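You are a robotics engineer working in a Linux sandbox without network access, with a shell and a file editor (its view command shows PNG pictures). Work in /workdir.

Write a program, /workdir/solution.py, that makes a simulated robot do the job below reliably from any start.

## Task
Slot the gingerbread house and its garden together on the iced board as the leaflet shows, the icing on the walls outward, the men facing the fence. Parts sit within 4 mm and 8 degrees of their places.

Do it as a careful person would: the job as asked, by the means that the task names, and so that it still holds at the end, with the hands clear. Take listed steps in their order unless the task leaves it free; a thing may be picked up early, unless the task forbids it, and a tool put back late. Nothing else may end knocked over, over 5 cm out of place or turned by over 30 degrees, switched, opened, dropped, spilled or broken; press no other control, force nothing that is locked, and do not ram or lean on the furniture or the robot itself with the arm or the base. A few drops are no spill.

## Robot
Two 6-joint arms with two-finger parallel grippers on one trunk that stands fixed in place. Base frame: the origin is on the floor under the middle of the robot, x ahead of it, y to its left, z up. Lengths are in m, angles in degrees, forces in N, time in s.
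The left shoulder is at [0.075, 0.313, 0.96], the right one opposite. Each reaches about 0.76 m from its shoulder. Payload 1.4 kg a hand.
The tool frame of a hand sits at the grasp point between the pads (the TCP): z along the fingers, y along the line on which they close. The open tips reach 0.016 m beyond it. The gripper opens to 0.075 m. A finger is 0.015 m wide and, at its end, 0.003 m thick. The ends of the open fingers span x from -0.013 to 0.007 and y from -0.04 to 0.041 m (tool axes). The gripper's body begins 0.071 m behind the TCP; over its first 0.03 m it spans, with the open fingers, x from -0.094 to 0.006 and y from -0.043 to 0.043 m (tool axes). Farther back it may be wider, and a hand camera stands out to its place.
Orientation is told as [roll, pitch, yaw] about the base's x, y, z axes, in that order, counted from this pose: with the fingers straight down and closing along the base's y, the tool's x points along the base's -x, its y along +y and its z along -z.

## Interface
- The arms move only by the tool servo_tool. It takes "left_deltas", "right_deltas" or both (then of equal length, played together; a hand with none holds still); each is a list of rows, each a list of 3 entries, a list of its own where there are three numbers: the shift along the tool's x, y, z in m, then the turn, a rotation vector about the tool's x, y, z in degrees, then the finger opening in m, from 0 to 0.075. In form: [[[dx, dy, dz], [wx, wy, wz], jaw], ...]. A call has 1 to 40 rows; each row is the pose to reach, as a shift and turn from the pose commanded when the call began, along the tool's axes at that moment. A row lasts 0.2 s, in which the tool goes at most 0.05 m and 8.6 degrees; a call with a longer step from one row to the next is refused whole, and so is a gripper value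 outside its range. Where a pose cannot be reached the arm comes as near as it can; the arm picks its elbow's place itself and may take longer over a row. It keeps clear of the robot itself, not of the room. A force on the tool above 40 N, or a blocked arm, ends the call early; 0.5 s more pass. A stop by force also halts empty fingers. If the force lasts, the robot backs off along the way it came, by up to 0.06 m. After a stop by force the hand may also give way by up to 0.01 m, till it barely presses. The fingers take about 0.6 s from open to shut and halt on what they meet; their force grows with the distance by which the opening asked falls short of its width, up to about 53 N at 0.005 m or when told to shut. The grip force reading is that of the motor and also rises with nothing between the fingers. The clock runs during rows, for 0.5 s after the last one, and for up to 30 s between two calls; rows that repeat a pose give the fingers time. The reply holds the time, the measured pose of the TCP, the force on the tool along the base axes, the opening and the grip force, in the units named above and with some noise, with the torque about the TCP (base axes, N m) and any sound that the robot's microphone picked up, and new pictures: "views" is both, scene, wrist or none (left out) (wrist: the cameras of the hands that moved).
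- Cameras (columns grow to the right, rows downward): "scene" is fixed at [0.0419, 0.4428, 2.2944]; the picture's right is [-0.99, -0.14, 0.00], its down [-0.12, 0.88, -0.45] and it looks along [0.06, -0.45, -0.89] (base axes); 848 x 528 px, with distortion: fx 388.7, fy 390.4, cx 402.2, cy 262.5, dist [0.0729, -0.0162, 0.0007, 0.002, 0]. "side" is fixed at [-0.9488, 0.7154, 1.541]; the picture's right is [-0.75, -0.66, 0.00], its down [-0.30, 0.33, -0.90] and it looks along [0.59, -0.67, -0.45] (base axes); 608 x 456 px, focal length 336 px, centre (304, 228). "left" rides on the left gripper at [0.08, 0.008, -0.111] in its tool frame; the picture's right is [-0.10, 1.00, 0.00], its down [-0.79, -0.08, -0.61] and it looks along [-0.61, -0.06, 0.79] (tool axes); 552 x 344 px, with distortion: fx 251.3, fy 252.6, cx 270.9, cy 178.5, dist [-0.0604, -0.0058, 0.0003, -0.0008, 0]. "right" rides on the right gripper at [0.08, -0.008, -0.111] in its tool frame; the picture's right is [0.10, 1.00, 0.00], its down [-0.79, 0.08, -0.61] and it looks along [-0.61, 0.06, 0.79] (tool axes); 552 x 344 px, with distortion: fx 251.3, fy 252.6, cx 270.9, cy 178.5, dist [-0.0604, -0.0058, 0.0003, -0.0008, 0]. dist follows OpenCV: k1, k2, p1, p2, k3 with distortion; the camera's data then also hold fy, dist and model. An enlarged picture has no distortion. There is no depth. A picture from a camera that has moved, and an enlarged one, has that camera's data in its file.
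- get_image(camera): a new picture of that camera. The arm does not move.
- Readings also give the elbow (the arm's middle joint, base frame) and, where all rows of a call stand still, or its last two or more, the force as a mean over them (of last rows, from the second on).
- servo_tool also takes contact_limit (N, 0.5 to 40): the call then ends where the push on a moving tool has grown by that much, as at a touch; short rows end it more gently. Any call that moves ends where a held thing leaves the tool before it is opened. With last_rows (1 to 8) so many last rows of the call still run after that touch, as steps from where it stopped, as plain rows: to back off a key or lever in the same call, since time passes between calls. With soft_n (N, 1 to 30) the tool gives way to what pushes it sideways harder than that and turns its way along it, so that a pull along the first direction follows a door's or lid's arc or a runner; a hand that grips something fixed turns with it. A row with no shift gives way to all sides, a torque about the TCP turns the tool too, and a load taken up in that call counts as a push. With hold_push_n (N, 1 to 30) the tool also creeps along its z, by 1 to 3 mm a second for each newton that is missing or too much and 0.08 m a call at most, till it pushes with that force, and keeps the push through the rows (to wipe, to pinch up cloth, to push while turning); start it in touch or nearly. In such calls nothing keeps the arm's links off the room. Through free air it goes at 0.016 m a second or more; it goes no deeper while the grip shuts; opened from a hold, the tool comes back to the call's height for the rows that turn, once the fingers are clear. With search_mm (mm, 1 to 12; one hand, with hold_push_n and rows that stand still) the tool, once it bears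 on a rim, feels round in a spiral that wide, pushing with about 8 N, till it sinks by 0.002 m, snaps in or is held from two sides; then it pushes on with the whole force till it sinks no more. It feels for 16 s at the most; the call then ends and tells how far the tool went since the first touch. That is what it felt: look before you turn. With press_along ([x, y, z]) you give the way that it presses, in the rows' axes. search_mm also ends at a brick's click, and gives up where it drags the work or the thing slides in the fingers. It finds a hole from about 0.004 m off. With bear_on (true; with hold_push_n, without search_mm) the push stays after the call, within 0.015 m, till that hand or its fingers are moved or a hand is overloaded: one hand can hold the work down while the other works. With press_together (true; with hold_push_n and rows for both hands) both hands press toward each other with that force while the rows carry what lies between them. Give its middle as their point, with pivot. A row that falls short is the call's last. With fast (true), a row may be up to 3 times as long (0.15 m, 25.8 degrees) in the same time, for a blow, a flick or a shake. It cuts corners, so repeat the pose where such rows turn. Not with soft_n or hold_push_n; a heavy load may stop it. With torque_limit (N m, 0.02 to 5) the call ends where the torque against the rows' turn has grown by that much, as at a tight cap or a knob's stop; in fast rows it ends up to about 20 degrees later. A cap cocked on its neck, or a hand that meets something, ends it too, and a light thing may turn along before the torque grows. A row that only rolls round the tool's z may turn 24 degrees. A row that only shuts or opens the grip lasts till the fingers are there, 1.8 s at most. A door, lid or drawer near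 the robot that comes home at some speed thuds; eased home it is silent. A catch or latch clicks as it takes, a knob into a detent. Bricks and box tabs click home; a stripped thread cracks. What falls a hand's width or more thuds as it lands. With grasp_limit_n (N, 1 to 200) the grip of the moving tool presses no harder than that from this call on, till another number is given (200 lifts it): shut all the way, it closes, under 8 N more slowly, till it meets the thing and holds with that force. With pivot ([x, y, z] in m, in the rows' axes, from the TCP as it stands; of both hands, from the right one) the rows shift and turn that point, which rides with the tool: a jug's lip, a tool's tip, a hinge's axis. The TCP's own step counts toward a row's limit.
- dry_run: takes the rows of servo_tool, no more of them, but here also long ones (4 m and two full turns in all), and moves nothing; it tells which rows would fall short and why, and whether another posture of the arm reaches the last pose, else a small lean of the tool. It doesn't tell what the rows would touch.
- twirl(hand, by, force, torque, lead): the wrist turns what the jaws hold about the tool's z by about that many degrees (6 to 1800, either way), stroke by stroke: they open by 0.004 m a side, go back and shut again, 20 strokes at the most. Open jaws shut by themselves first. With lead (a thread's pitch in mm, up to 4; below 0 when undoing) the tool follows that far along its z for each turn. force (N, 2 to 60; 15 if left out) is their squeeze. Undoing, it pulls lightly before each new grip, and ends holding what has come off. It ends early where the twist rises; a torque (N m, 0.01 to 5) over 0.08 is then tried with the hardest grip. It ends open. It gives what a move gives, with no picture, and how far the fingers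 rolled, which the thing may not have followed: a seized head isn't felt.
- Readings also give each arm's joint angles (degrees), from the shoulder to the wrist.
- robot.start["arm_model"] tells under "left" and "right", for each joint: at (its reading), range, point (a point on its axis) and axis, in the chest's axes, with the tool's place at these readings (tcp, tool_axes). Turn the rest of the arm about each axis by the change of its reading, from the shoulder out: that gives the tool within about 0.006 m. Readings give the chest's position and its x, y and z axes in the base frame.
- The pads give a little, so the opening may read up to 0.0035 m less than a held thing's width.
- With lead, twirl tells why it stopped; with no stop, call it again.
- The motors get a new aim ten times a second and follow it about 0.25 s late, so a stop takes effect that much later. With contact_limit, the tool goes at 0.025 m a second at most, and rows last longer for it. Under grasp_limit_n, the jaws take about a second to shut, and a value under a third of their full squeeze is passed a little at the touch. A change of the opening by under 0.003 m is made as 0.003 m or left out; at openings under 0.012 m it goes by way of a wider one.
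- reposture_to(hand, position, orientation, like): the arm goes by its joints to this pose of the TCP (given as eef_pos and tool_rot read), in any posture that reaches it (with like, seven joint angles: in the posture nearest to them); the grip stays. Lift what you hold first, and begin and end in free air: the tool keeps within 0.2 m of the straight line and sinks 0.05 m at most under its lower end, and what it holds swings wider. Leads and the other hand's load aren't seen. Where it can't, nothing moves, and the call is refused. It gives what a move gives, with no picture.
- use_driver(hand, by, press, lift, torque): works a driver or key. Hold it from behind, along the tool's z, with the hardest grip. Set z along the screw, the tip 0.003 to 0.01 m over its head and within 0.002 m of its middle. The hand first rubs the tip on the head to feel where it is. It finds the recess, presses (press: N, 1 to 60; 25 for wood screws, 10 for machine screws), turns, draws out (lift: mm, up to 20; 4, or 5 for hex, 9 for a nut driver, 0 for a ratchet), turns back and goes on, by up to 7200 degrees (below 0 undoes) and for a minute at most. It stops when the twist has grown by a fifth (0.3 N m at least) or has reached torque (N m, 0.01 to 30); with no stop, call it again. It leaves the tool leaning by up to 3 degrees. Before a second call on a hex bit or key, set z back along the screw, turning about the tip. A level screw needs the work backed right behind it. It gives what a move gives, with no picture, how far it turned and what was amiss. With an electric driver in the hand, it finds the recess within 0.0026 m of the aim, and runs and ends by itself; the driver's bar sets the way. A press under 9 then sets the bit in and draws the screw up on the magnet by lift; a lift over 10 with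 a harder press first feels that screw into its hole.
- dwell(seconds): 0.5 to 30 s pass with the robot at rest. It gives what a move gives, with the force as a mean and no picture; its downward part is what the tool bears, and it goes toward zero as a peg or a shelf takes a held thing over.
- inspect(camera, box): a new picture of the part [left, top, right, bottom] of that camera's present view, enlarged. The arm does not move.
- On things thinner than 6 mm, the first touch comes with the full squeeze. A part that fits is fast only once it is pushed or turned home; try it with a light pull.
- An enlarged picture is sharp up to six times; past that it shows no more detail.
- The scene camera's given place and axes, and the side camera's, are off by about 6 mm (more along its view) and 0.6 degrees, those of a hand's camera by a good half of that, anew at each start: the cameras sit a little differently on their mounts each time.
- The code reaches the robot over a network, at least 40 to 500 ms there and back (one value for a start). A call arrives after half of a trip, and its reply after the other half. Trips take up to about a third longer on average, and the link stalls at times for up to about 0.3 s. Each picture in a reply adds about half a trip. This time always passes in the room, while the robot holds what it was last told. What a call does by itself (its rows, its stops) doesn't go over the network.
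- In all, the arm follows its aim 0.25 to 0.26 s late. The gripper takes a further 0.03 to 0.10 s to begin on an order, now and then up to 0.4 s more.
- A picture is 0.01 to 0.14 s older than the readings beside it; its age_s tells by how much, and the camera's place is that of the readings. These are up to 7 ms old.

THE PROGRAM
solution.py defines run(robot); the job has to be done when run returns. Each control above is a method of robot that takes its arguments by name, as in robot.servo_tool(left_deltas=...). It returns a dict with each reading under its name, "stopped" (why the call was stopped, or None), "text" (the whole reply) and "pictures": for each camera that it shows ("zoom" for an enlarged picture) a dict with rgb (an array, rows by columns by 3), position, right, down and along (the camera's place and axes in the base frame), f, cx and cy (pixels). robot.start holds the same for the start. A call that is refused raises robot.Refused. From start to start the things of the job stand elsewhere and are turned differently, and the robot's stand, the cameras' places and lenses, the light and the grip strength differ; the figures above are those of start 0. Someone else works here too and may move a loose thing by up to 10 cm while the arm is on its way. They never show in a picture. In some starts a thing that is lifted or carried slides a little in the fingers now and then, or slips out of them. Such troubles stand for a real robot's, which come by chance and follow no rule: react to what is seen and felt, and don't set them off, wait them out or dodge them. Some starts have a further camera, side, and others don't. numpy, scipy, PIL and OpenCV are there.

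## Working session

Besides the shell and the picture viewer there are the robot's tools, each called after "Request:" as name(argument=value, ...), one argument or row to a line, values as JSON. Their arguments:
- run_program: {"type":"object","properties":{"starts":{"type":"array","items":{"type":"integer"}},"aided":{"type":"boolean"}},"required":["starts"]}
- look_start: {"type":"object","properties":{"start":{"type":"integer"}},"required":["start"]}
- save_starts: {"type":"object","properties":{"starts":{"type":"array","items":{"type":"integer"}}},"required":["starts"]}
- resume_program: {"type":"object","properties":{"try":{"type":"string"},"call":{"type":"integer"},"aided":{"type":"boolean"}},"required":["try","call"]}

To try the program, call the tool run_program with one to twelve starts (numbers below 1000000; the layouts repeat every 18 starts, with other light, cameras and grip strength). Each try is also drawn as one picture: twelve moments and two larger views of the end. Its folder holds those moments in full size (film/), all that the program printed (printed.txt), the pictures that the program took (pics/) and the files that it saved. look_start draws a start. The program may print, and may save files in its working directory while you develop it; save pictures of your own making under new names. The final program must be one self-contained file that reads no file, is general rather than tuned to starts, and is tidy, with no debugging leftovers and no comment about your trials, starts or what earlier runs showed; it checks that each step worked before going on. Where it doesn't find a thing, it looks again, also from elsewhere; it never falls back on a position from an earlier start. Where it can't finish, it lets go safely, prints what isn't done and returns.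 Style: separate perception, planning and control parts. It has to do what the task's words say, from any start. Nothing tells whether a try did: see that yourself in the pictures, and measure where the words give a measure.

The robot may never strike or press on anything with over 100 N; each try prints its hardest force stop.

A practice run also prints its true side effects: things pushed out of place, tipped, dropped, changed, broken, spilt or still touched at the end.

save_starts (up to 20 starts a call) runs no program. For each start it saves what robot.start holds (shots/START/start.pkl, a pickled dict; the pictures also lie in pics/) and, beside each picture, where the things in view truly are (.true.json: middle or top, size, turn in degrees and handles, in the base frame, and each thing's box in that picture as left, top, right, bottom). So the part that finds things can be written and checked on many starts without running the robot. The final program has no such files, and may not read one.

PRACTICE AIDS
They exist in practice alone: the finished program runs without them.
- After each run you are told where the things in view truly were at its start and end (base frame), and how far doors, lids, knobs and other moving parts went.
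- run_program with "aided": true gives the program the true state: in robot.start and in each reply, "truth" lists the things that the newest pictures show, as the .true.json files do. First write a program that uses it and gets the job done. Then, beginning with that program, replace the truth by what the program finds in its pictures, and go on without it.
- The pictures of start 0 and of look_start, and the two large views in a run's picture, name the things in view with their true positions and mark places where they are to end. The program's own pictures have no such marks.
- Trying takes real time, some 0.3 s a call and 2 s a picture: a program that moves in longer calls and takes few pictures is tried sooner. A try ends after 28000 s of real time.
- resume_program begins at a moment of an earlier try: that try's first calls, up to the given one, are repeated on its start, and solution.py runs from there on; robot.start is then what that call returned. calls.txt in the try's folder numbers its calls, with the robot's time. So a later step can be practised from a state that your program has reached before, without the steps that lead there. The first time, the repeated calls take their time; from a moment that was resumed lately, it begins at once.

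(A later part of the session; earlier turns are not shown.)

```bash
cd /workdir && cat src/d_world.py
```

```text
class Estimator:
    """Kalman filter over the arms' joint offsets, the table's height, and the places of the board and the racks."""

    ARM_NOISE = spread(1.3, 0.25)

    def __init__(self, arms, slabs):
        self.arms, self.slabs = arms, slabs
        self.rows = {arm: slice(1 + 6 * k, 7 + 6 * k) for k, arm in enumerate(arms)}
        self.rows.update({slab: slice(13 + 3 * k, 16 + 3 * k) for k, slab in enumerate(slabs)})
        self.state = np.r_[TABLE_HEIGHT, np.zeros(12 + 3 * len(slabs))]
        self.covariance = np.diag(np.r_[0.015, np.full(12, 3 * DEG), np.zeros(3 * len(slabs))] ** 2)

    @property
    def table(self):
        return self.state[0]

    def _slab_pose(self, state, slab):
        x, y, yaw = state[self.rows[slab]]
        return pose(x, y, state[0] + slab.height, yaw)

    def _expect(self, state, arm, slab):
        """The tool's pose in the slab's frame, and its slopes by the state."""
        poses = [inverse(self._slab_pose(trial, slab)) @ tool_pose(arm.side, arm.links + trial[self.rows[arm]])
                 for trial in np.vstack([state, state + 1e-5 * np.eye(len(state))])]
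        return poses[0], np.array([gap(poses[0], T) for T in poses[1:]]).T / 1e-5

    def doubt(self, arm, slab):
        """Six standard deviations of the tool's pose relative to the slab."""
        slopes = self._expect(self.state, arm, slab)[1]
        return np.sqrt(np.diag(slopes @ self.covariance @ slopes.T) + self.ARM_NOISE ** 2)

    def loosen(self, slab, shift, turn):
        """The slab is about where its body is now, but may have moved by so much more."""
        rows = self.rows[slab]
        self.state[rows] = *slab.local[:2, 3], yaw_of(slab.local)
        self.covariance[rows, rows] += np.diag([shift, shift, turn]) ** 2

    def update(self, arm, slab, covariance):
        """Take in the tool's pose relative to the slab, as a picture has just shown it."""
        seen = inverse(slab.world) @ arm.tool.world
        noise = covariance + np.diag(self.ARM_NOISE ** 2)
        state = self.state
        for number in range(4):
            expected, slopes = self._expect(state, arm, slab)
            surprise = gap(expected, seen) + slopes @ (state - self.state)
            weight = np.linalg.inv(slopes @ self.covariance @ slopes.T + noise)
            if number == 0 and surprise @ weight @ surprise > 22:
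                self.loosen(slab, 0.03, 0.2)
                state = self.state
                continue
            gain = self.covariance @ slopes.T @ weight
            state = self.state + gain @ surprise
        self.state, self.covariance = state, self.covariance - gain @ slopes @ self.covariance
        for each in self.slabs:
            each.local = self._slab_pose(state, each)
        for each in self.arms:
            each.offsets = state[self.rows[each]]
            each.reckon()
        arm.correct(slab.world @ seen)


class World:
    """What the robot knows of the things on the table."""

    def __init__(self, arms):
        self.arms = arms
        self.board = Slab("board", BOARD, 24, BOARD_HANDLES)
        self.racks = {hand: Slab(hand + " rack", RACKS[hand], 17, np.multiply(RACK_HANDLES, [side, 1, 1, 1]))
                      for hand, side in SIDES.items()}
        self.slabs = [self.board, *self.racks.values()]
        self.parts = kit_parts()
        for part in self.parts:
            if part.seat is not None:
                part.parent, part.local = self.racks[part.hand], part.home
        self.estimator = Estimator(list(arms.values()), self.slabs)
        self.front, self.back, self.unseen = 0.3, 0.62, 0.15

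    @property
    def table(self):
        return self.estimator.table

    def note_extent(self):
        """All things are found: the table is free between the fronts and the backs of the slabs, and a bit beyond."""
        for slab in self.slabs:
            slab.lay_at = slab.world
        along = np.concatenate([apply(slab.world, slab.shape.sparse)[:, 0] for slab in self.slabs])
        self.front = min(apply(rack.world, rack.shape.sparse)[:, 0].min() for rack in self.racks.values())
        self.back, self.unseen = along.max() + 0.07, 0

    def scene(self):
        return [body for body in self.slabs + self.parts if body.found] + [arm.tool for arm in self.arms.values()]

    def group(self, slab):
        """The slab and the parts that sit in it."""
        return [slab, *(part for part in self.parts if part.parent is slab and part.seat is not None)]

    def support(self, point):
        """The slab under a point, or None."""
        return next((slab for slab in self.slabs if slab.found and slab.covers(point)), None)

    def floor(self, point):
        slab = self.support(point)
        return self.table + (slab.height if slab else 0)


SURE, LIKELY, DOUBTFUL = 0.8, 0.58, 0.4


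class Eyes:
    """Takes pictures with the hands' cameras and brings the world up to date with them."""

    def __init__(self, robot, world):
        self.robot, self.world = robot, world
        self.balance = {arm: np.ones(3) for arm in world.arms.values()}
        self.latest = {}

    def picture(self, arm):
        reply = self.robot.get_image(camera=arm.name)
        self.latest[arm] = self._develop(arm, reply["pictures"][arm.name])
        return self.latest[arm]

    def enlarged(self, arm, points):
        """An enlarged picture of the part of the view that holds the points."""
        whole = self.latest[arm]
        size, pixels = np.array([whole.width, whole.height]), whole.project(points)
        pixels = np.clip(pixels, 0, size)
        half = size * np.clip(((np.ptp(pixels, axis=0) + 30) / size).max(), 0.22, 0.6) / 2
        centre = np.clip((pixels.min(0) + pixels.max(0)) / 2, half, size - half)
        reply = self.robot.inspect(camera=arm.name, box=[int(v) for v in (*(centre - half), *(centre + half))])
        return self._develop(arm, reply["pictures"]["zoom"])

    def _develop(self, arm, data):
        picture = Picture(data, arm.camera, self.balance[arm])
        picture.block(arm.tool, arm.opening)
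        return picture

    def calibrate(self, arm):
        """Find how the camera sits on the hand from the open fingers in the first picture."""
        picture = self.latest[arm] = Picture(self.robot.start["pictures"][arm.name], arm.camera)
        fingers = [Body("finger", FINGERS[side], pose(y=side * arm.opening / 2), arm.tool) for side in (-1, 1)]
        free = {arm.camera: spread(np.array([2.2, 2.2, 5]), 0.2)}
        picture.block(arm.tool, None)
        start = Search(picture, arm.tool, fingers, fingers).refine(free, (3, 1.5))
        Fit([picture], fingers, free, fingers, start, reaches=(5, 3, 2, 2)).adopt()
        picture.block(arm.tool, arm.opening)

    def balance_on_board(self, arm):
        """Take the board's icing in the latest picture for white."""
        picture, grid = self.latest[arm], box_points((-0.1, -0.07, 0), (0.1, 0.07, 0), 0.01)
        pixels = picture.project(apply(self.world.board.world, grid))
        white = np.median(picture.sample(picture.rgb, pixels[picture.shows(pixels)][None])[0], axis=0)
        self.balance[arm] = self.balance[arm] * white.mean() / white

    def _fit_slab(self, arm, slab, doubt, sizes):
        """Fit the hand's pose to a slab and to what sits in it, after a rough search at these sizes."""
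        picture, bodies = self.latest[arm], self.world.group(slab)
        scene, free = list({*self.world.scene(), *bodies}), {arm.tool: doubt}
        start = Search(picture, slab, bodies, scene, 240).refine(free, sizes) if sizes else ()
        start = Fit([picture], bodies, free, scene, start, reaches=(8, 5)).poses
        free |= {part: part.kind.play / (1 if part.fitted else 2) for part in bodies[1:]}
        fit = Fit([picture], bodies, free, scene, start, reaches=(4, 3, 2, 2))
        fit.score = (fit.quality() + fit.quality(slab)) / 2
        return fit

    def _accept(self, arm, slab, fit):
        fit.adopt(arm.tool)
        self.world.estimator.update(arm, slab, fit.covariance[:6, :6])
        for body in self.world.group(slab):
            body.found = True

    def track(self, arm, slab):
        """Find a slab in the latest picture, near where it was. Returns whether it is there."""
        doubt, fits = self.world.estimator.doubt(arm, slab), []
        for factor, sizes in ((2, ()), (2, (6, 3)), (4, (12, 6, 3))):
            fits.append(self._fit_slab(arm, slab, factor * doubt, sizes))
            if fits[-1].score > SURE:
                break
        fit = best_of(fits)
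        if fit.score > LIKELY:
            self._accept(arm, slab, fit)
        return fit.score > LIKELY

    def find(self, arm, slab, reach, turn):
        """Search the latest picture for a slab, so far from where it is thought to be and turned by so much."""
        before, bodies, fits = slab.local, self.world.group(slab), {}
        turns = np.arange(-turn, turn + 1e-6, 12 * DEG)
        for slab.local in Search(self.latest[arm], slab, bodies, bodies).scan(reach, turns, 15 * MM, 4):
            fits[self._fit_slab(arm, slab, spread(20, 4), (12, 6, 3))] = slab.local
        fit = best_of(fits)
        if fit is None or fit.score < LIKELY + 0.05:
            slab.local = before
            return False
        slab.local = fits[fit]
        self.world.estimator.loosen(slab, 0.1, 0.5)
        self._accept(arm, slab, fit)
        return True

    def locate(self, arm, slab):
        """Take a picture and find a slab in it, also if it has been moved."""
        self.picture(arm)
        return self.track(arm, slab) or self.find(arm, slab, 0.135, 36 * DEG)

    def _fit_lying(self, pictures, part, frame, sizes):
        """Fit a part that hangs on a level frame at the height of what it lies on: flat, or else aslant."""
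        scene, fits = list({*self.world.scene(), part}), []
        for free in (spread(np.array([10, 10, 1]), np.array([0.3, 0.3, 10])), spread(9, np.array([8, 8, 10]))):
            start = Search(pictures[0], frame, [part], scene).refine({frame: free}, sizes)
            fits.append(Fit(pictures, [part], {frame: free}, scene, start))
            if fits[0].score > 0.9:
                break
        fits[0].score += 0.07
        return best_of(fits)

    def _level(self, x, y, yaw):
        return pose(x, y, self.world.floor(np.array([x, y, 0])), yaw)

    def _lay(self, part, found):
        """Take the best of the poses found for a part that lies about, if it is good. Returns whether it is."""
        fit = best_of(found)
        if fit is None or fit.score < LIKELY:
            return False
        part.parent, part.local, part.found, part.seat = None, found[fit], True, None
        part.hang_on(self.world.support(part.middle))
        return True

    def find_loose(self, arm, part, centre, reach):
        """Search the latest picture for a part that lies about. Returns whether it is there."""
        picture, before, frame, found = self.latest[arm], (part.parent, part.local), Body("frame"), {}
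        others = [other.middle for other in self.world.parts if other is not part and other.found]
        for lying in part.kind.lying:
            part.parent, part.local, frame.local = frame, lying, self._level(*centre[:2], 0)
            for T in Search(picture, frame, [part], [part]).scan(reach, part.kind.bearings, 7 * MM, 3):
                frame.local = self._level(*T[:2, 3], yaw_of(T))
                fit = self._fit_lying([picture], part, frame, (6, 3))
                fit.adopt()
                if all(np.linalg.norm(part.middle - other) > 0.015 for other in others):
                    found[fit] = part.world
        part.parent, part.local = before
        return self._lay(part, found)

    def refit_loose(self, arm, part):
        """Refine the pose of a part that lies about, from the latest picture and an enlarged one."""
        pictures = [self.latest[arm], self.enlarged(arm, apply(part.world, part.shape.sparse))]
        before, now, frame = (part.parent, part.local), part.world, Body("frame")
        lying = max(part.kind.lying, key=lambda T: T[2, :3] @ now[2, :3])
        T = now @ inverse(lying)
        part.parent, part.local, frame.local = frame, lying, self._level(*T[:2, 3], yaw_of(T))
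        fit = self._fit_lying(pictures, part, frame, (9, 6, 3))
        found = {fit: fit.poses[frame] @ lying}
        frame.local = T
        fit = Fit(pictures, [part], {frame: spread(6, 6)}, self.world.scene())
        found[fit] = fit.poses[frame] @ lying
        part.parent, part.local = before
        return self._lay(part, found)

    def refit_seated(self, arm, part, closely):
        """Refine the pose of a part in its seat. Looking closely, it is also found if it stands too high or askew."""
        pictures, starts, free = [self.latest[arm]], [part.local], {part: part.kind.play}
        if closely:
            pictures.append(self.enlarged(arm, apply(part.world, part.shape.sparse)))
            starts += [part.seat @ pose(z=share * min(part.kind.entry, 0.012)) for share in (0.5, 1)]
            free[part] = np.hypot(part.kind.play, spread(np.array([1, 1, 3]), 1) * (part.kind.play > 0))
        fits = [Fit(pictures, [part], free, self.world.scene(), {part: T}, {part: part.seat}) for T in starts]
        fits[0].score += 0.05
        fit = best_of(fits)
        if fit.score > DOUBTFUL:
            fit.adopt()
        return fit.score > DOUBTFUL

    def align(self, arm, watcher, part, slab):
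        """Find a slab and how the held part sits in the fingers, from its own hand and from the other one.
        Returns how well the part is seen."""
        viewers = [each for each in (watcher, arm) if each is not None]
        if not any([self.locate(each, slab) for each in viewers]):
            raise Unseen(slab)
        pictures, scene = [self.latest[each] for each in viewers], self.world.scene()
        slip = spread(np.array([0.3, 0.7, 0.3]), np.array([0.8, 0.3, 0.8]))
        if watcher is not None:
            pictures.insert(0, self.enlarged(watcher, apply(part.world, part.shape.sparse)))
            slip = spread(np.array([5, 0.7, 5]), np.array([1, 6, 1.5]))
        fits = [Fit(pictures, [part], {arm.hold: slip}, scene)]
        fits[0].score += 0.05
        for factor, sizes in ((1, (5, 3)), (2.5, (9, 5, 3))) if watcher is not None else ():
            if best_of(fits).score < SURE:
                start = Search(pictures[0], arm.hold, [part], scene).refine({arm.hold: factor * slip}, sizes)
                fits.append(Fit(pictures, [part], {arm.hold: slip}, scene, start))
        seen, group = best_of(fits), self.world.group(slab)
        trusted = seen.score > DOUBTFUL
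        free = {each.tool: self.world.estimator.doubt(each, slab) for each in viewers}
        free |= {arm.hold: slip * trusted} | {each: each.kind.play for each in group[1:]}
        fit = Fit(pictures, [part, *group] if trusted else group, free, scene, seen.poses if trusted else (),
                  {each: each.seat for each in group[1:]}, (3, 2))
        fit.adopt(arm.hold, *(each for each in part.rests_on if each in group and fit.quality(each) > LIKELY))
        for each in viewers:
            each.correct(fit.poses[each.tool])
        return seen.score
```

```bash
cd /workdir && cat src/e_planning.py
```

```text
# ======================================================================================
# Planning
# ======================================================================================

TRAVEL_ROOM = 0.025
BERTHS = {GRIPPER: 0.04, TRUNK.shape: 0.012}
# The arms reach every slot of a rack at this x or nearer, and of the board when it lies about like this.
RACK_X, RIGHT_RACK_Y = 0.5, -0.33
BOARD_X, BOARD_Y, BOARD_YAW = 0.35, -0.05, -72 * DEG


class Planner:
    """Chooses grips, viewpoints and routes that the arms can reach and that keep clear of everything."""

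    def __init__(self, world):
        self.world = world
        self.hands = [arm.tool for arm in world.arms.values()]

    def room(self, points, skip=(), more=()):
        """How far each point is from the nearest thing, the table or the back of the work area; 4 cm at most."""
        world, flat = self.world, points.reshape(-1, 3)
        height = flat[:, 2] - world.table
        room = np.minimum(height - world.unseen, world.back + height / 4 - flat[:, 0]).clip(max=0.04)
        for body in [*world.scene(), TRUNK, *more]:
            if body not in skip:
                local, (low, high) = apply(inverse(body.world), flat), body.shape.box
                outside, berth = np.maximum(low - local, local - high), BERTHS.get(body.shape, 0)
                near = np.flatnonzero((outside < room[:, None] + berth).all(1))
                if len(near):
                    distance = outside[near].max(1) if isinstance(body, Slab) else body.shape.distance(local[near])
                    room[near] = np.minimum(room[near], distance - berth)
        return room.reshape(points.shape[:-1])

    def _clear(self, T, opening, lift, skip):
        """The least room that a hand has at a pose and on its way from there along `lift`."""
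        poses = shifted(np.array([T] * 3), np.outer([0, 0.4, 1], lift))
        return self.room(apply(poses, gripper_points(opening)), skip + self.hands).min()

    @staticmethod
    def reach_down(part):
        """How high above its grip the hand is clear of a part that it is about to take."""
        return part.shape.box[1, 2] - part.kind.grips[0, 2, 3] + 0.022

    def choose_grip(self, arm, part, goals):
        """The best grip for taking the part and putting it at one of the goals: (score, grip, goal, opening)."""
        kind, grips = part.kind, part.kind.grips
        picks = part.world @ grips
        pick_lift = UP * self.reach_down(part)
        pick_margin = np.minimum(arm.margin(arm.solve(picks)), arm.margin(arm.solve(shifted(picks, pick_lift))) + 3)
        places = goals[:, None] @ grips
        rise = goals[0, :3, 2] * kind.rise
        place_margin = np.minimum(arm.margin(arm.solve(places)), arm.margin(arm.solve(shifted(places, rise))))
        margin = np.minimum(pick_margin, place_margin)
        lean = np.arccos(np.minimum(-grips[:, 2, 2], 1)) / DEG
        travel = np.abs(arm.solve(places) - arm.solve(picks)).sum(-1)
        off_centre = np.abs(grips[:, 0, 3] - grips[0, 0, 3])
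        upright = goals[:, None, :3, 2] @ goals[0, :3, 2]
        score = np.minimum(margin, 16) - 0.12 * lean - 80 * off_centre - 0.5 * travel + 30 * (upright - 1)
        openings, best = {}, None
        for goal, grip in zip(*np.unravel_index(np.argsort(-score, axis=None), score.shape)):
            if margin[goal, grip] < 2 or (best and score[goal, grip] < best[0]):
                continue
            if grip not in openings:
                clear = (width for width in kind.width + np.array([0.024, 0.016, 0.01])
                         if all(self._clear(picks[grip], each, pick_lift, [part]) > kind.room
                                for each in (kind.width, width)))
                openings[grip] = next(clear, None)
            if openings[grip]:
                room = self._clear(places[goal, grip], kind.width + RELEASE, rise, [part]) - kind.room
                value = score[goal, grip] - 1200 * max(0.005 - room, 0)
                if room > 0 and (not best or value > best[0]):
                    best = value, grips[grip], goals[goal], openings[grip]
        return best

    @staticmethod
    def nearest_goal(arm, part, slab, place):
        """Of the ways in which a held part may sit in a place on a slab, the one that the arm reaches best."""
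        goals = place @ part.kind.turns
        tools = slab.world @ goals @ inverse(arm.hold.local @ part.local)
        return goals[np.argmax(np.minimum(arm.margin(arm.solve(tools)), 16) - 10 * tools[:, 2, 2])]

    def choose_slant(self, seating, attempt):
        """The slant at which a held part best enters its opening; at a later attempt the next best that will do."""
        arm, part = seating.arm, seating.part
        hand, skip = self.hand_points(arm), [part, seating.slab, *self.hands, *part.rests_on]

        def ease(slant):
            poses = np.array([seating.slanted(slant, part.kind.entry + up, 1.25) for up in (0, 0.012)])
            margin, room = arm.margin(arm.solve(poses)).min(), self.room(apply(poses, hand), skip).min()
            seen = np.abs(slant.ways @ seating.held[0, :3]).max(initial=0)
            return min(margin, 10) + min(2 * room / MM, 10) + 4 * seen if margin > 2 and room > 0 else margin - 30
        ranked = sorted(((ease(slant), number) for number, slant in enumerate(part.kind.slants)), reverse=True)
        usable = [number for value, number in ranked if value > ranked[0][0] - 8]
        return part.kind.slants[usable[attempt % len(usable)]]

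    def working_place(self, slab):
        """The way to a place at which the arms reach all of a slab, or None if they do so where it lies."""
        world, (x, y, z), yaw = self.world, slab.world[:3, 3], yaw_of(slab.world)
        if slab is not world.board:
            aside = max(RIGHT_RACK_Y, slab.lay_at[1, 3] - 0.035) if slab is world.racks["right"] else y
            return None if x < RACK_X + 0.025 and y < aside + 0.025 else [pose(min(x, RACK_X), min(y, aside), z, yaw)]
        racks = list(world.racks.values())
        middles = np.linspace(*(rack.world[:3, 3] for rack in racks), 200)
        middles[:, 0], middles[:, 2] = max(BOARD_X, world.front + 0.01), z
        free = np.min([rack.shape.distance(apply(inverse(rack.world), middles)) for rack in racks], axis=0)
        middle = middles[np.argmax(np.minimum(free, 0.178) - 0.05 * np.abs(middles[:, 1] - BOARD_Y))]
        if -0.015 < x - middle[0] < 0.025 and abs(y - middle[1]) < 0.025 and abs(wrap(yaw - BOARD_YAW)) < 4 * DEG:
            return None
        return [pose(*middle, turn) for turn in (yaw, BOARD_YAW)]

    @staticmethod
    def stages(slab, way):
        """Poses of a slab, a short step apart, from where it lies through the poses of a way."""
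        poses = [slab.world]
        for goal in way:
            start = poses[-1]
            shift, turn = goal[:3, 3] - start[:3, 3], wrap(yaw_of(goal) - yaw_of(start))
            count = 1 + int(max(np.linalg.norm(shift) / 0.015, abs(turn) / (8 * DEG)))
            poses += [pose(*(start[:3, 3] + shift * k / count), yaw_of(start) + turn * k / count)
                      for k in range(1, count + 1)]
        return np.array(poses)

    def in_the_way(self, slab, stages):
        """The loose things that sliding a slab would push, drag or set rolling."""
        things = []
        for part in self.world.parts:
            if part.found and part.seat is None and part.parent in (None, *self.world.slabs) and not self.at_home(part):
                rides = part.shape is ROOF and part.parent is slab and part.world[2, 2] > np.cos(4 * DEG)
                local = apply(np.linalg.inv(stages), apply(part.world, part.shape.sparse))[..., :2]
                outside = np.maximum(slab.shape.box[0, :2] - local, local - slab.shape.box[1, :2]).max(-1)
                if outside.min() < 0.015 and not rides:
                    things.append(part)
        return things

    def at_home(self, part):
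        home = self.world.racks[part.hand].world @ part.home @ part.kind.turns
        return min(np.abs(gap(T, part.world) / spread(8, 10)).max() for T in home) < 1

    def choose_handle(self, slab, stages):
        """An arm, its grip on a slab, the width and opening for it, and how many of the stages it can reach."""
        options = []
        for x, y, width, tips in slab.handles:
            opening = width + (0.005 if tips < 0 else 0.02)
            if tips > 0 and self.room(apply(slab.world, np.array([[x, y, tips]])), [slab])[0] > 0:
                continue
            for heading in (0, np.pi):
                for lean in np.arange(-45, 46, 7.5) * DEG:
                    grip = pose(x, y, 0, heading) @ pose(pitch=lean) @ FINGERS_DOWN
                    grip[2, 3] = tips - apply(grip, gripper_points(opening))[:, 2].min()
                    for arm in (each for each in self.world.arms.values() if each.load is None):
                        poses = stages @ grip
                        margins = np.minimum(*(arm.margin(arm.solve(shifted(poses, UP * up))) for up in (0, 0.05)))
                        count = int(np.cumprod(margins > 6).sum())
                        if count > min(3, len(stages) - 1):
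                            off_centre = np.linalg.norm([x, y] - slab.shape.box[:, :2].mean(0))
                            score = (100 * count / len(stages) + min(margins[:count].min(), 20) - 0.15 * abs(lean) / DEG
                                     - 60 * off_centre + 100 * width)
                            options.append((score, arm, grip, width, opening, count))
        for _, arm, grip, width, opening, count in sorted(options, key=lambda option: -option[0]):
            riders = [body for body in self.world.scene() if body.hangs_on(slab)]
            if self._clear(stages[0] @ grip, opening, UP * 0.05, [slab]) > 0.002 and all(
                    self._clear(T @ grip, opening, UP * 0.05, riders) > 0.004 for T in stages[:count:3]):
                return arm, grip, width, opening, count
        raise Setback(f"no hand gets a hold on the {slab.name}")

    def choose_showing(self, arm):
        """Joint angles at which the held part hangs clear over the front of the board and faces the other hand."""
        x, y, z = self.world.board.world[:3, 3] + [-0.05, 0.07 * arm.side, 0]
        poses = np.array([pose(x, y, z + up, -arm.side * turn * DEG, -lean * DEG) @ FINGERS_DOWN
                          for up in (0.12, 0.15, 0.18, 0.21) for lean in (10, 25, 40) for turn in (0, 25)])
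        room = self.room(apply(poses, self.hand_points(arm)), [arm.load, *self.hands]).min(1)
        return arm.solve(poses[np.argmax(np.minimum(arm.margin(arm.solve(poses)), 12) + 600 * room)])

    def choose_view(self, arm, lens, points, distance, along=UP, used=(), avoid=(), backdrop=None):
        """Joint angles from which the camera sees most of the points, from about this distance, from a new side,
        as nearly as may be along a line, and with enough of a slab as a backdrop."""
        random, count, centre = np.random.default_rng(len(used)), 8000, points.mean(0)
        angles = random.uniform([-25, -60, -180], [25, 25, 180], (count, 3))
        poses = np.array([FINGERS_DOWN] * count)
        poses[:, :3, :3] = Rotation.from_euler("xyz", angles, degrees=True).as_matrix() @ FINGERS_DOWN[:3, :3]
        rays = unit(random.uniform([-0.6, -0.5, 1], [0.6, 0, 1], (count, 3))) * distance
        aims = apply(arm.camera.local, rays * random.uniform(0.8, 1.2, (count, 1)))
        poses[:, :3, 3] = centre - (poses[:, :3, :3] @ aims[..., None])[..., 0]
        other = next(each for each in self.world.arms.values() if each is not arm)
        poses = poses[(arm.margin(arm.solve(poses)) > 7) & (arm.side * (poses[:, 1, 3] - other.tool.world[1, 3]) > 0.07)]
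        poses = poses[self.apart(arm, arm.solve(poses)) > 0.04]
        hand, skip = self.hand_points(arm), [arm.tool, arm.load]
        poses = poses[self.room(apply(poses, hand[::12]), skip, avoid).min(1, initial=1) > TRAVEL_ROOM]
        joints, cameras = arm.solve(poses), poses @ arm.camera.local
        sight = unit(centre - cameras[:, :3, 3])

        def shown(targets):
            return lens.shows(lens.pixels(apply(np.linalg.inv(cameras), targets)), 15)
        seen = shown(points)
        score = 0.5 * np.abs(sight @ along) - 0.03 * np.abs(joints - arm.joints).sum(1) - (sight[:, 2] > -0.4)
        if backdrop is not None:
            score += 0.7 * rising(shown(apply(backdrop.world, backdrop.shape.sparse)).mean(1), 0.1, 0.6)
        for earlier in used:
            score -= 0.5 * rising(sight @ unit(centre - earlier), np.cos(25 * DEG), 1)
        blockers = [body for body in self.world.scene()
                    if body not in (arm.tool, other.load) and not isinstance(body, Slab)]
        order = np.argsort(-score - seen.mean(1))[:300]
        score = [score[k] + (seen[k] & ~hidden(cameras[k, :3, 3], points, blockers)).mean() for k in order]
        for k in order[np.argsort(score)[::-1]]:
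            if self.room(apply(poses[k], hand), skip, avoid).min() > TRAVEL_ROOM:
                return joints[k]
        raise Setback("there is no place to look from")

    def apart(self, arm, joints):
        """For an array of joint angles, about how much room there is between the arm and the other one."""
        def spine(side, joints):
            hand = apply(tool_pose(side, joints), np.array([[-44, 0, -130], [-44, 0, -80], [85, 0, -122]]) * MM)
            return np.concatenate([forearm(side, joints), hand], -2)
        other = next(each for each in self.world.arms.values() if each is not arm)
        offsets = spine(arm.side, joints)[:, :, None] - spine(other.side, other.joints)
        return np.linalg.norm(offsets, axis=-1).min((1, 2), initial=1) - 0.09

    @staticmethod
    def hand_points(arm):
        """Points over the gripper and over what it holds, in the tool's frame."""
        points = gripper_points(max(arm.jaw, arm.opening))[::2]
        if arm.load is None:
            return points
        return np.vstack([points, apply(arm.hold.local @ arm.load.local, arm.load.shape.sparse)])

    def route(self, arm, goal):
        """Joint angles, a set for each row, that lead to the goal over everything in the way."""
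        ends, points = np.array([arm.joints, goal]), self.hand_points(arm)
        skip = [arm.load, arm.tool]
        poses = tool_pose(arm.side, ends)
        at_ends = apply(poses, points)
        room_at_ends = self.room(at_ends, skip)
        inward = unit((ARM_BASE * [1, arm.side, 1] - poses[:, :3, 3]) * [1, 1, 0])
        detours = [(0, 0, 0), (4, 0, 0), (3, 5, 0), (9, 0, 0), (6, 0, 5), (12, 0, 3), (10, 0, 9)]
        best = -np.inf, None, False
        for pair in sorted(((a, b) for a in detours for b in detours), key=np.sum):
            up, back, near = np.array(pair).T[..., None] / 100
            over = arm.within_range(joint_angles(arm.side, shifted(poses, up * UP - back * poses[:, :3, 2] + near * inward)))
            path = self._rows(arm, [ends[0], *over, ends[1]])
            along = apply(tool_pose(arm.side, np.vstack([path, (path[1:] + path[:-1]) / 2])), points)
            room = self.room(along, skip)
            wanted = (room_at_ends[:, None] + 0.3 * np.linalg.norm(along - at_ends[:, None], axis=-1)).min(0)
            slack = (room - np.minimum(wanted, TRAVEL_ROOM)).min()
            if slack > best[0]:
                best = slack, path, room.min() > min(room_at_ends.min(), 0.004) - 0.002
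            if slack > -0.002:
                break
        if not best[2]:
            raise Setback("there is no clear way")
        return best[1]

    @staticmethod
    def _rows(arm, corners):
        rows = []
        for start, end in zip(corners, corners[1:]):
            poses = tool_pose(arm.side, np.linspace(start, end, 9))
            steps = np.array([gap(A, B) for A, B in zip(poses, poses[1:])])
            count = 8 * max(np.linalg.norm(steps[:, :3], axis=1).max() / 0.03,
                            np.linalg.norm(steps[:, 3:], axis=1).max() / (6.5 * DEG))
            rows += list(np.linspace(start, end, int(count + 0.95) + 1)[1:])
        return np.array(rows + [corners[-1]])
```

```bash
cd /workdir && cat src/f_control.py
```

```text
# ======================================================================================
# Control
# ======================================================================================

FRICTION = np.array([0.38, 0.79, 0.9, 0.74, 0.65, 0.68]) * DEG
SAG = np.array([0, 0.11, 0.14, 0.04, 0, 0]) * DEG
BACKLASH = np.array([0.16, 0.07, 0.03, 0.08, 0.1, 0.1]) * DEG
STIFFNESS = np.array([80, 80, 80, 10, 10, 10])
GRIP_FORCE, SLAB_GRIP_FORCE = 25, 50


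def friction(joints):
    """By how much each joint trails its command; the shoulder and the wrist do more so as they bear more."""
    upper_arm, hand = np.sin(joints[1]), np.sin(joints[1:4].sum())
    return FRICTION + np.array([0, 0.83 * upper_arm + 0.18 * hand, 0, 0.4 * hand, 0, 0]) * DEG


class Arm:
    """One arm. Goals are true poses of the tool; joint offsets, backlash and friction are allowed for here."""

    def __init__(self, robot, name):
        self.robot, self.name, self.side = robot, name, SIDES[name]
        self.tool = Body(name + " hand", GRIPPER)
        self.camera = Body("camera", None, CAMERA_MOUNTS[name], self.tool)
        self.hold = Body("hold", None, None, self.tool)
        self.offsets, self.residual = np.zeros(6), np.eye(4)
        self.play = np.zeros(6)
        self.lag = np.zeros((2, 6))
        self.motors = joint_angles(self.side, self._reported(robot.start))
        self.command, self.jaw, self.squeeze = None, WIDE_OPEN, GRIP_FORCE
        self.load = self.way_out = None
        self.read(robot.start)

    @property
    def links(self):
        return self.motors - self.play

    @property
    def joints(self):
        return self.links + self.offsets

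    def _reported(self, reply):
        roll, pitch, yaw = np.array(reply[self.name + "_tool_rot"]) * DEG
        return pose(*reply[self.name + "_eef_pos"], yaw, pitch, roll) @ FINGERS_DOWN

    def _turn_motors(self, motors):
        self.play = np.clip(self.play + motors - self.motors, -BACKLASH, BACKLASH)
        self.motors = motors

    def read(self, reply):
        self._turn_motors(joint_angles(self.side, self._reported(reply)))
        self.opening = reply[self.name + "_grip_width"]
        self.reckon()

    def reckon(self):
        """Set the tool's pose from the joints and from what the last picture showed."""
        self.tool.local = tool_pose(self.side, self.joints) @ self.residual

    def correct(self, T):
        """A picture shows that the tool is at this pose."""
        self.residual = inverse(tool_pose(self.side, self.joints)) @ T
        self.reckon()

    def solve(self, T):
        """Joint angles for one pose of the tool or for an array of them."""
        return joint_angles(self.side, T @ inverse(self.residual))

    def margin(self, joints):
        return np.minimum(joint_margin(joints - self.offsets), joint_margin(joints) + 3)

    def within_range(self, joints):
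        return np.clip(joints, *(JOINT_RANGE + [3 * DEG, -3 * DEG] + self.offsets[:, None]).T)

    def _take_command(self):
        """Rows count from the commanded pose, so make that known: command the pose at which the arm is."""
        self.command = self.motors - SAG
        T = tool_pose(self.side, self.command)
        angles = Rotation.from_matrix((T @ FINGERS_DOWN)[:3, :3]).as_euler("xyz", degrees=True)
        try:
            self.read(self.robot.reposture_to(hand=self.name, position=T[:3, 3].tolist(), orientation=angles.tolist()))
        except self.robot.Refused:
            pass

    def _send(self, commands):
        """Play joint commands, a row each, or more rows where a step is too long for one."""
        if self.command is None:
            self._take_command()
        rows = [self.command]
        for command in np.clip(commands, *(JOINT_RANGE + [0.5 * DEG, -0.5 * DEG]).T):
            step = gap(*tool_pose(self.side, np.array([rows[-1], command])))
            count = 1 + int(max(np.linalg.norm(step[:3]) / 0.044, np.linalg.norm(step[3:]) / (7.6 * DEG)))
            rows += list(np.linspace(rows[-1], command, count + 1)[1:])
        for first in range(1, len(rows), 40):
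            origin, *poses = tool_pose(self.side, np.array(rows[first - 1:first + 40]))
            deltas = [[step[:3].tolist(), (step[3:] / DEG).tolist(), self.jaw]
                      for step in (gap(origin, T) for T in poses)]
            reply = self.robot.servo_tool(**{self.name + "_deltas": deltas}, views="none", grasp_limit_n=self.squeeze)
            if reply["stopped"] or "short" in reply["text"]:
                self.command = None
                self.read(reply)
                raise Setback(f"the {self.name} arm stopped ({reply['stopped'] or 'it fell short'})")
        self.command = rows[-1]
        return reply

    def follow(self, path):
        """Pass through joint angles, a row each. Returns the way (-1 to 1) in which each joint turned last."""
        way, last, motors, commands = np.zeros(6), self.joints, [], []
        for joints in path:
            way = np.clip(way + (joints - last) / (0.1 * DEG), -1, 1)
            motors.append(joints - self.offsets + BACKLASH * way + self.play * (1 - np.abs(way)))
            band = friction(joints) + (self.lag[1] - self.lag[0]) / 2
            commands.append(motors[-1] - SAG + self.lag.mean(0) + way * band)
            last = joints
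        reply = self._send(commands + commands[-1:])
        for passed in motors[:-2]:
            self._turn_motors(passed)
        self.read(reply)
        return way

    def line(self, *goals, pace=0.012):
        """Go straight from goal to goal, `pace` metres in a row."""
        poses = [self.tool.world]
        for goal in goals:
            start = poses[-1]
            step = gap(start, goal)
            count = 1 + int(max(np.linalg.norm(step[:3]), np.linalg.norm(step[3:]) * 0.12) / pace)
            poses += [start @ from_step(step * k / count) for k in range(1, count + 1)]
        return self.follow(self.within_range(self.solve(np.array(poses[1:]))))

    def settle(self, goal, points, tolerance, tries=2):
        """In free air, bring points that ride on the tool to their places at `goal`, learning the joints' lag."""
        for _ in range(tries):
            if np.linalg.norm(apply(goal, points) - apply(self.tool.world, points), axis=1).max() < tolerance:
                break
            way = self.line(goal)
            short = np.clip(self.solve(goal) - self.joints, -0.4 * DEG, 0.4 * DEG)
            self.lag = np.clip(self.lag + 0.25 * short * (way == [[-1], [1]]), -0.4 * DEG, 0.4 * DEG)

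    def push(self, point, steps):
        """Pass through (pose, force, rows): at each pose, press on with the force at a point that rides on the tool."""
        path = [self.joints]
        for T, force, rows in steps:
            joints, local = self.solve(T), force @ T[:3, :3]
            bend = np.r_[local, np.cross(point, local)] @ jacobian(self.side, joints) / STIFFNESS
            path += list(np.linspace(path[-1], joints + bend, rows + 1)[1:])
        self.follow(self.within_range(np.array(path[1:])))

    def drag(self, poses):
        """Take something that slides on the table through poses of the tool, pulling harder where it trails."""
        pull, limit = np.zeros(3), np.array([18, 18, 2.5])
        for number, T in enumerate([*poses, *[poses[-1]] * 5]):
            goal = self.solve(T)
            slopes = (np.kron(np.eye(2), T[:3, :3]) @ jacobian(self.side, goal))[[0, 1, 5]]
            self.follow(np.linspace(self.joints, goal, 5)[1:] + pull @ slopes / STIFFNESS)
            behind = slopes @ (goal - self.joints)
            if (np.abs(behind) > [0.06, 0.06, 30 * DEG]).any():
                raise Setback("it does not slide")
            if number >= len(poses) - 1 and (np.abs(behind) < [0.005, 0.005, 2 * DEG]).all():
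                break
            pull = np.clip(pull + 0.9 * np.linalg.solve(slopes / STIFFNESS @ slopes.T, behind), -limit, limit)

    def pinch(self, width, squeeze=GRIP_FORCE):
        self.set_jaw(0, squeeze)
        if not self.grips(width):
            raise Setback(f"the fingers shut to {self.opening / MM:.0f} mm instead of {width / MM:.0f}")

    def grips(self, width):
        return -0.0045 < self.opening - width < 0.002

    def back_out(self):
        """Leave a tight place by the way that was kept for it."""
        if self.way_out is not None:
            way_out, self.way_out = self.way_out, None
            self.line(way_out, pace=0.007)

    def set_jaw(self, opening, squeeze=GRIP_FORCE):
        """Stand still, pushing on nothing, and open or shut the fingers."""
        self.read(self._send([self.motors - SAG]))
        self.jaw, self.squeeze = float(min(opening, WIDE_OPEN)), squeeze
        for _ in range(4):
            before = self.opening
            self.read(self._send([self.command]))
            if abs(self.opening - opening) < 0.002 or abs(self.opening - before) < 0.0005:
                break


class Seating:
    """Works a held part down into its place. Heights, shifts and forces are in the axes of that place."""

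    PRESS, NUDGE, HOME = 1.6, 1.8, 0.003
    PECKS = np.array([0, 1, -1, 2, -2]) * 1.6 * MM

    def __init__(self, arm, part, slab, goal, attempt):
        self.arm, self.part, self.slab, self.goal, self.attempt = arm, part, slab, goal, attempt
        self.slant, self.aim = Slant(), np.zeros(3)

    @property
    def held(self):
        return self.arm.hold.local @ self.part.local

    def tool(self, height, shift=0.0, turn=(0, 0, 0), corner=np.zeros(3)):
        """The tool's pose with the part so high over its place, shifted, and turned about a corner."""
        moved = from_step(np.r_[corner + self.aim + shift + height * UP, turn]) @ pose(*-corner)
        return self.slab.world @ self.goal @ moved @ inverse(self.held)

    def slanted(self, slant, height, share=1.0):
        return self.tool(height, -slant.setbacks.sum(0), slant.turn * share, slant.corner)

    def start(self, height):
        return self.slanted(self.slant, height)

    def offset(self):
        """How far the corner that goes first is from its place."""
        return apply(inverse(self.slab.world @ self.goal) @ self.part.world, self.slant.corner) - self.slant.corner

    def height(self):
        return self.offset()[2]

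    def push(self, steps):
        axes = (self.slab.world @ self.goal)[:3, :3]
        self.arm.push(apply(self.held, self.slant.corner), [(T, axes @ force, rows) for T, force, rows in steps])

    def hover(self):
        height, (low, high) = self.part.kind.entry + 0.006, self.part.shape.box
        self.arm.line(self.start(height), pace=0.008)
        self.arm.settle(self.start(height), apply(self.held, box_points(low, [*high[:2], low[2]], 1)), 0.003)

    def enter(self):
        """Set the low corner into the opening, slide it up to the sides, and set the part upright."""
        slant, level = self.slant, self.part.kind.entry
        shift, down = -slant.setbacks.sum(0), -self.PRESS * UP
        steps = [(self.start(level - 0.002), 0 * UP, 3), (self.start(level - 0.002), down / 2, 1)]
        for way, setback in zip(slant.ways, slant.setbacks):
            shift = shift + setback + way * MM
            T = self.tool(level - 0.0025, shift, slant.turn, slant.corner)
            steps += [(T, self.NUDGE * way + down / 2, 4), (T, self.NUDGE * way + down / 2, 1),
                      (T, 0.3 * self.NUDGE * way + down, 2)]
        upright = self.tool(level - 0.004, shift, corner=slant.corner)
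        self.push(steps + [(upright, 0.3 * self.NUDGE * slant.ways.sum(0) + down, 4)])
        if self.height() < level - 0.0025:
            self.aim = np.clip(self.offset() * [1, 1, 0] - 0.5 * MM * slant.ways.sum(0), -0.004, 0.004)

    def lower(self):
        """Go down step by step till the part is home or sticks, also to a light press."""
        for force in (0, self.PRESS):
            before = np.inf
            while self.HOME < self.height() < before - 0.003:
                before = self.height()
                self.push([(self.tool(max(before - (0.004 if force else 0.012), -0.001)), -force * UP, 3)])

    def work_home(self):
        """Bring the part in; where it sticks, lift it a little and try beside that spot. Returns if it is home."""
        entry, across = self.part.kind.entry, np.array([1, (-1) ** self.attempt, 0])
        first = self.aim
        for peck in self.PECKS:
            if peck:
                self.aim = first + peck * across
                if self.height() > entry - 0.004:
                    self.hover()
                else:
                    self.arm.line(self.tool(self.height() + 0.005), pace=0.004)
            if len(self.slant.ways) and self.height() > entry:
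                self.enter()
            self.lower()
            if self.height() < min(0.006, entry / 2 + 0.001):
                return True
        return False
```

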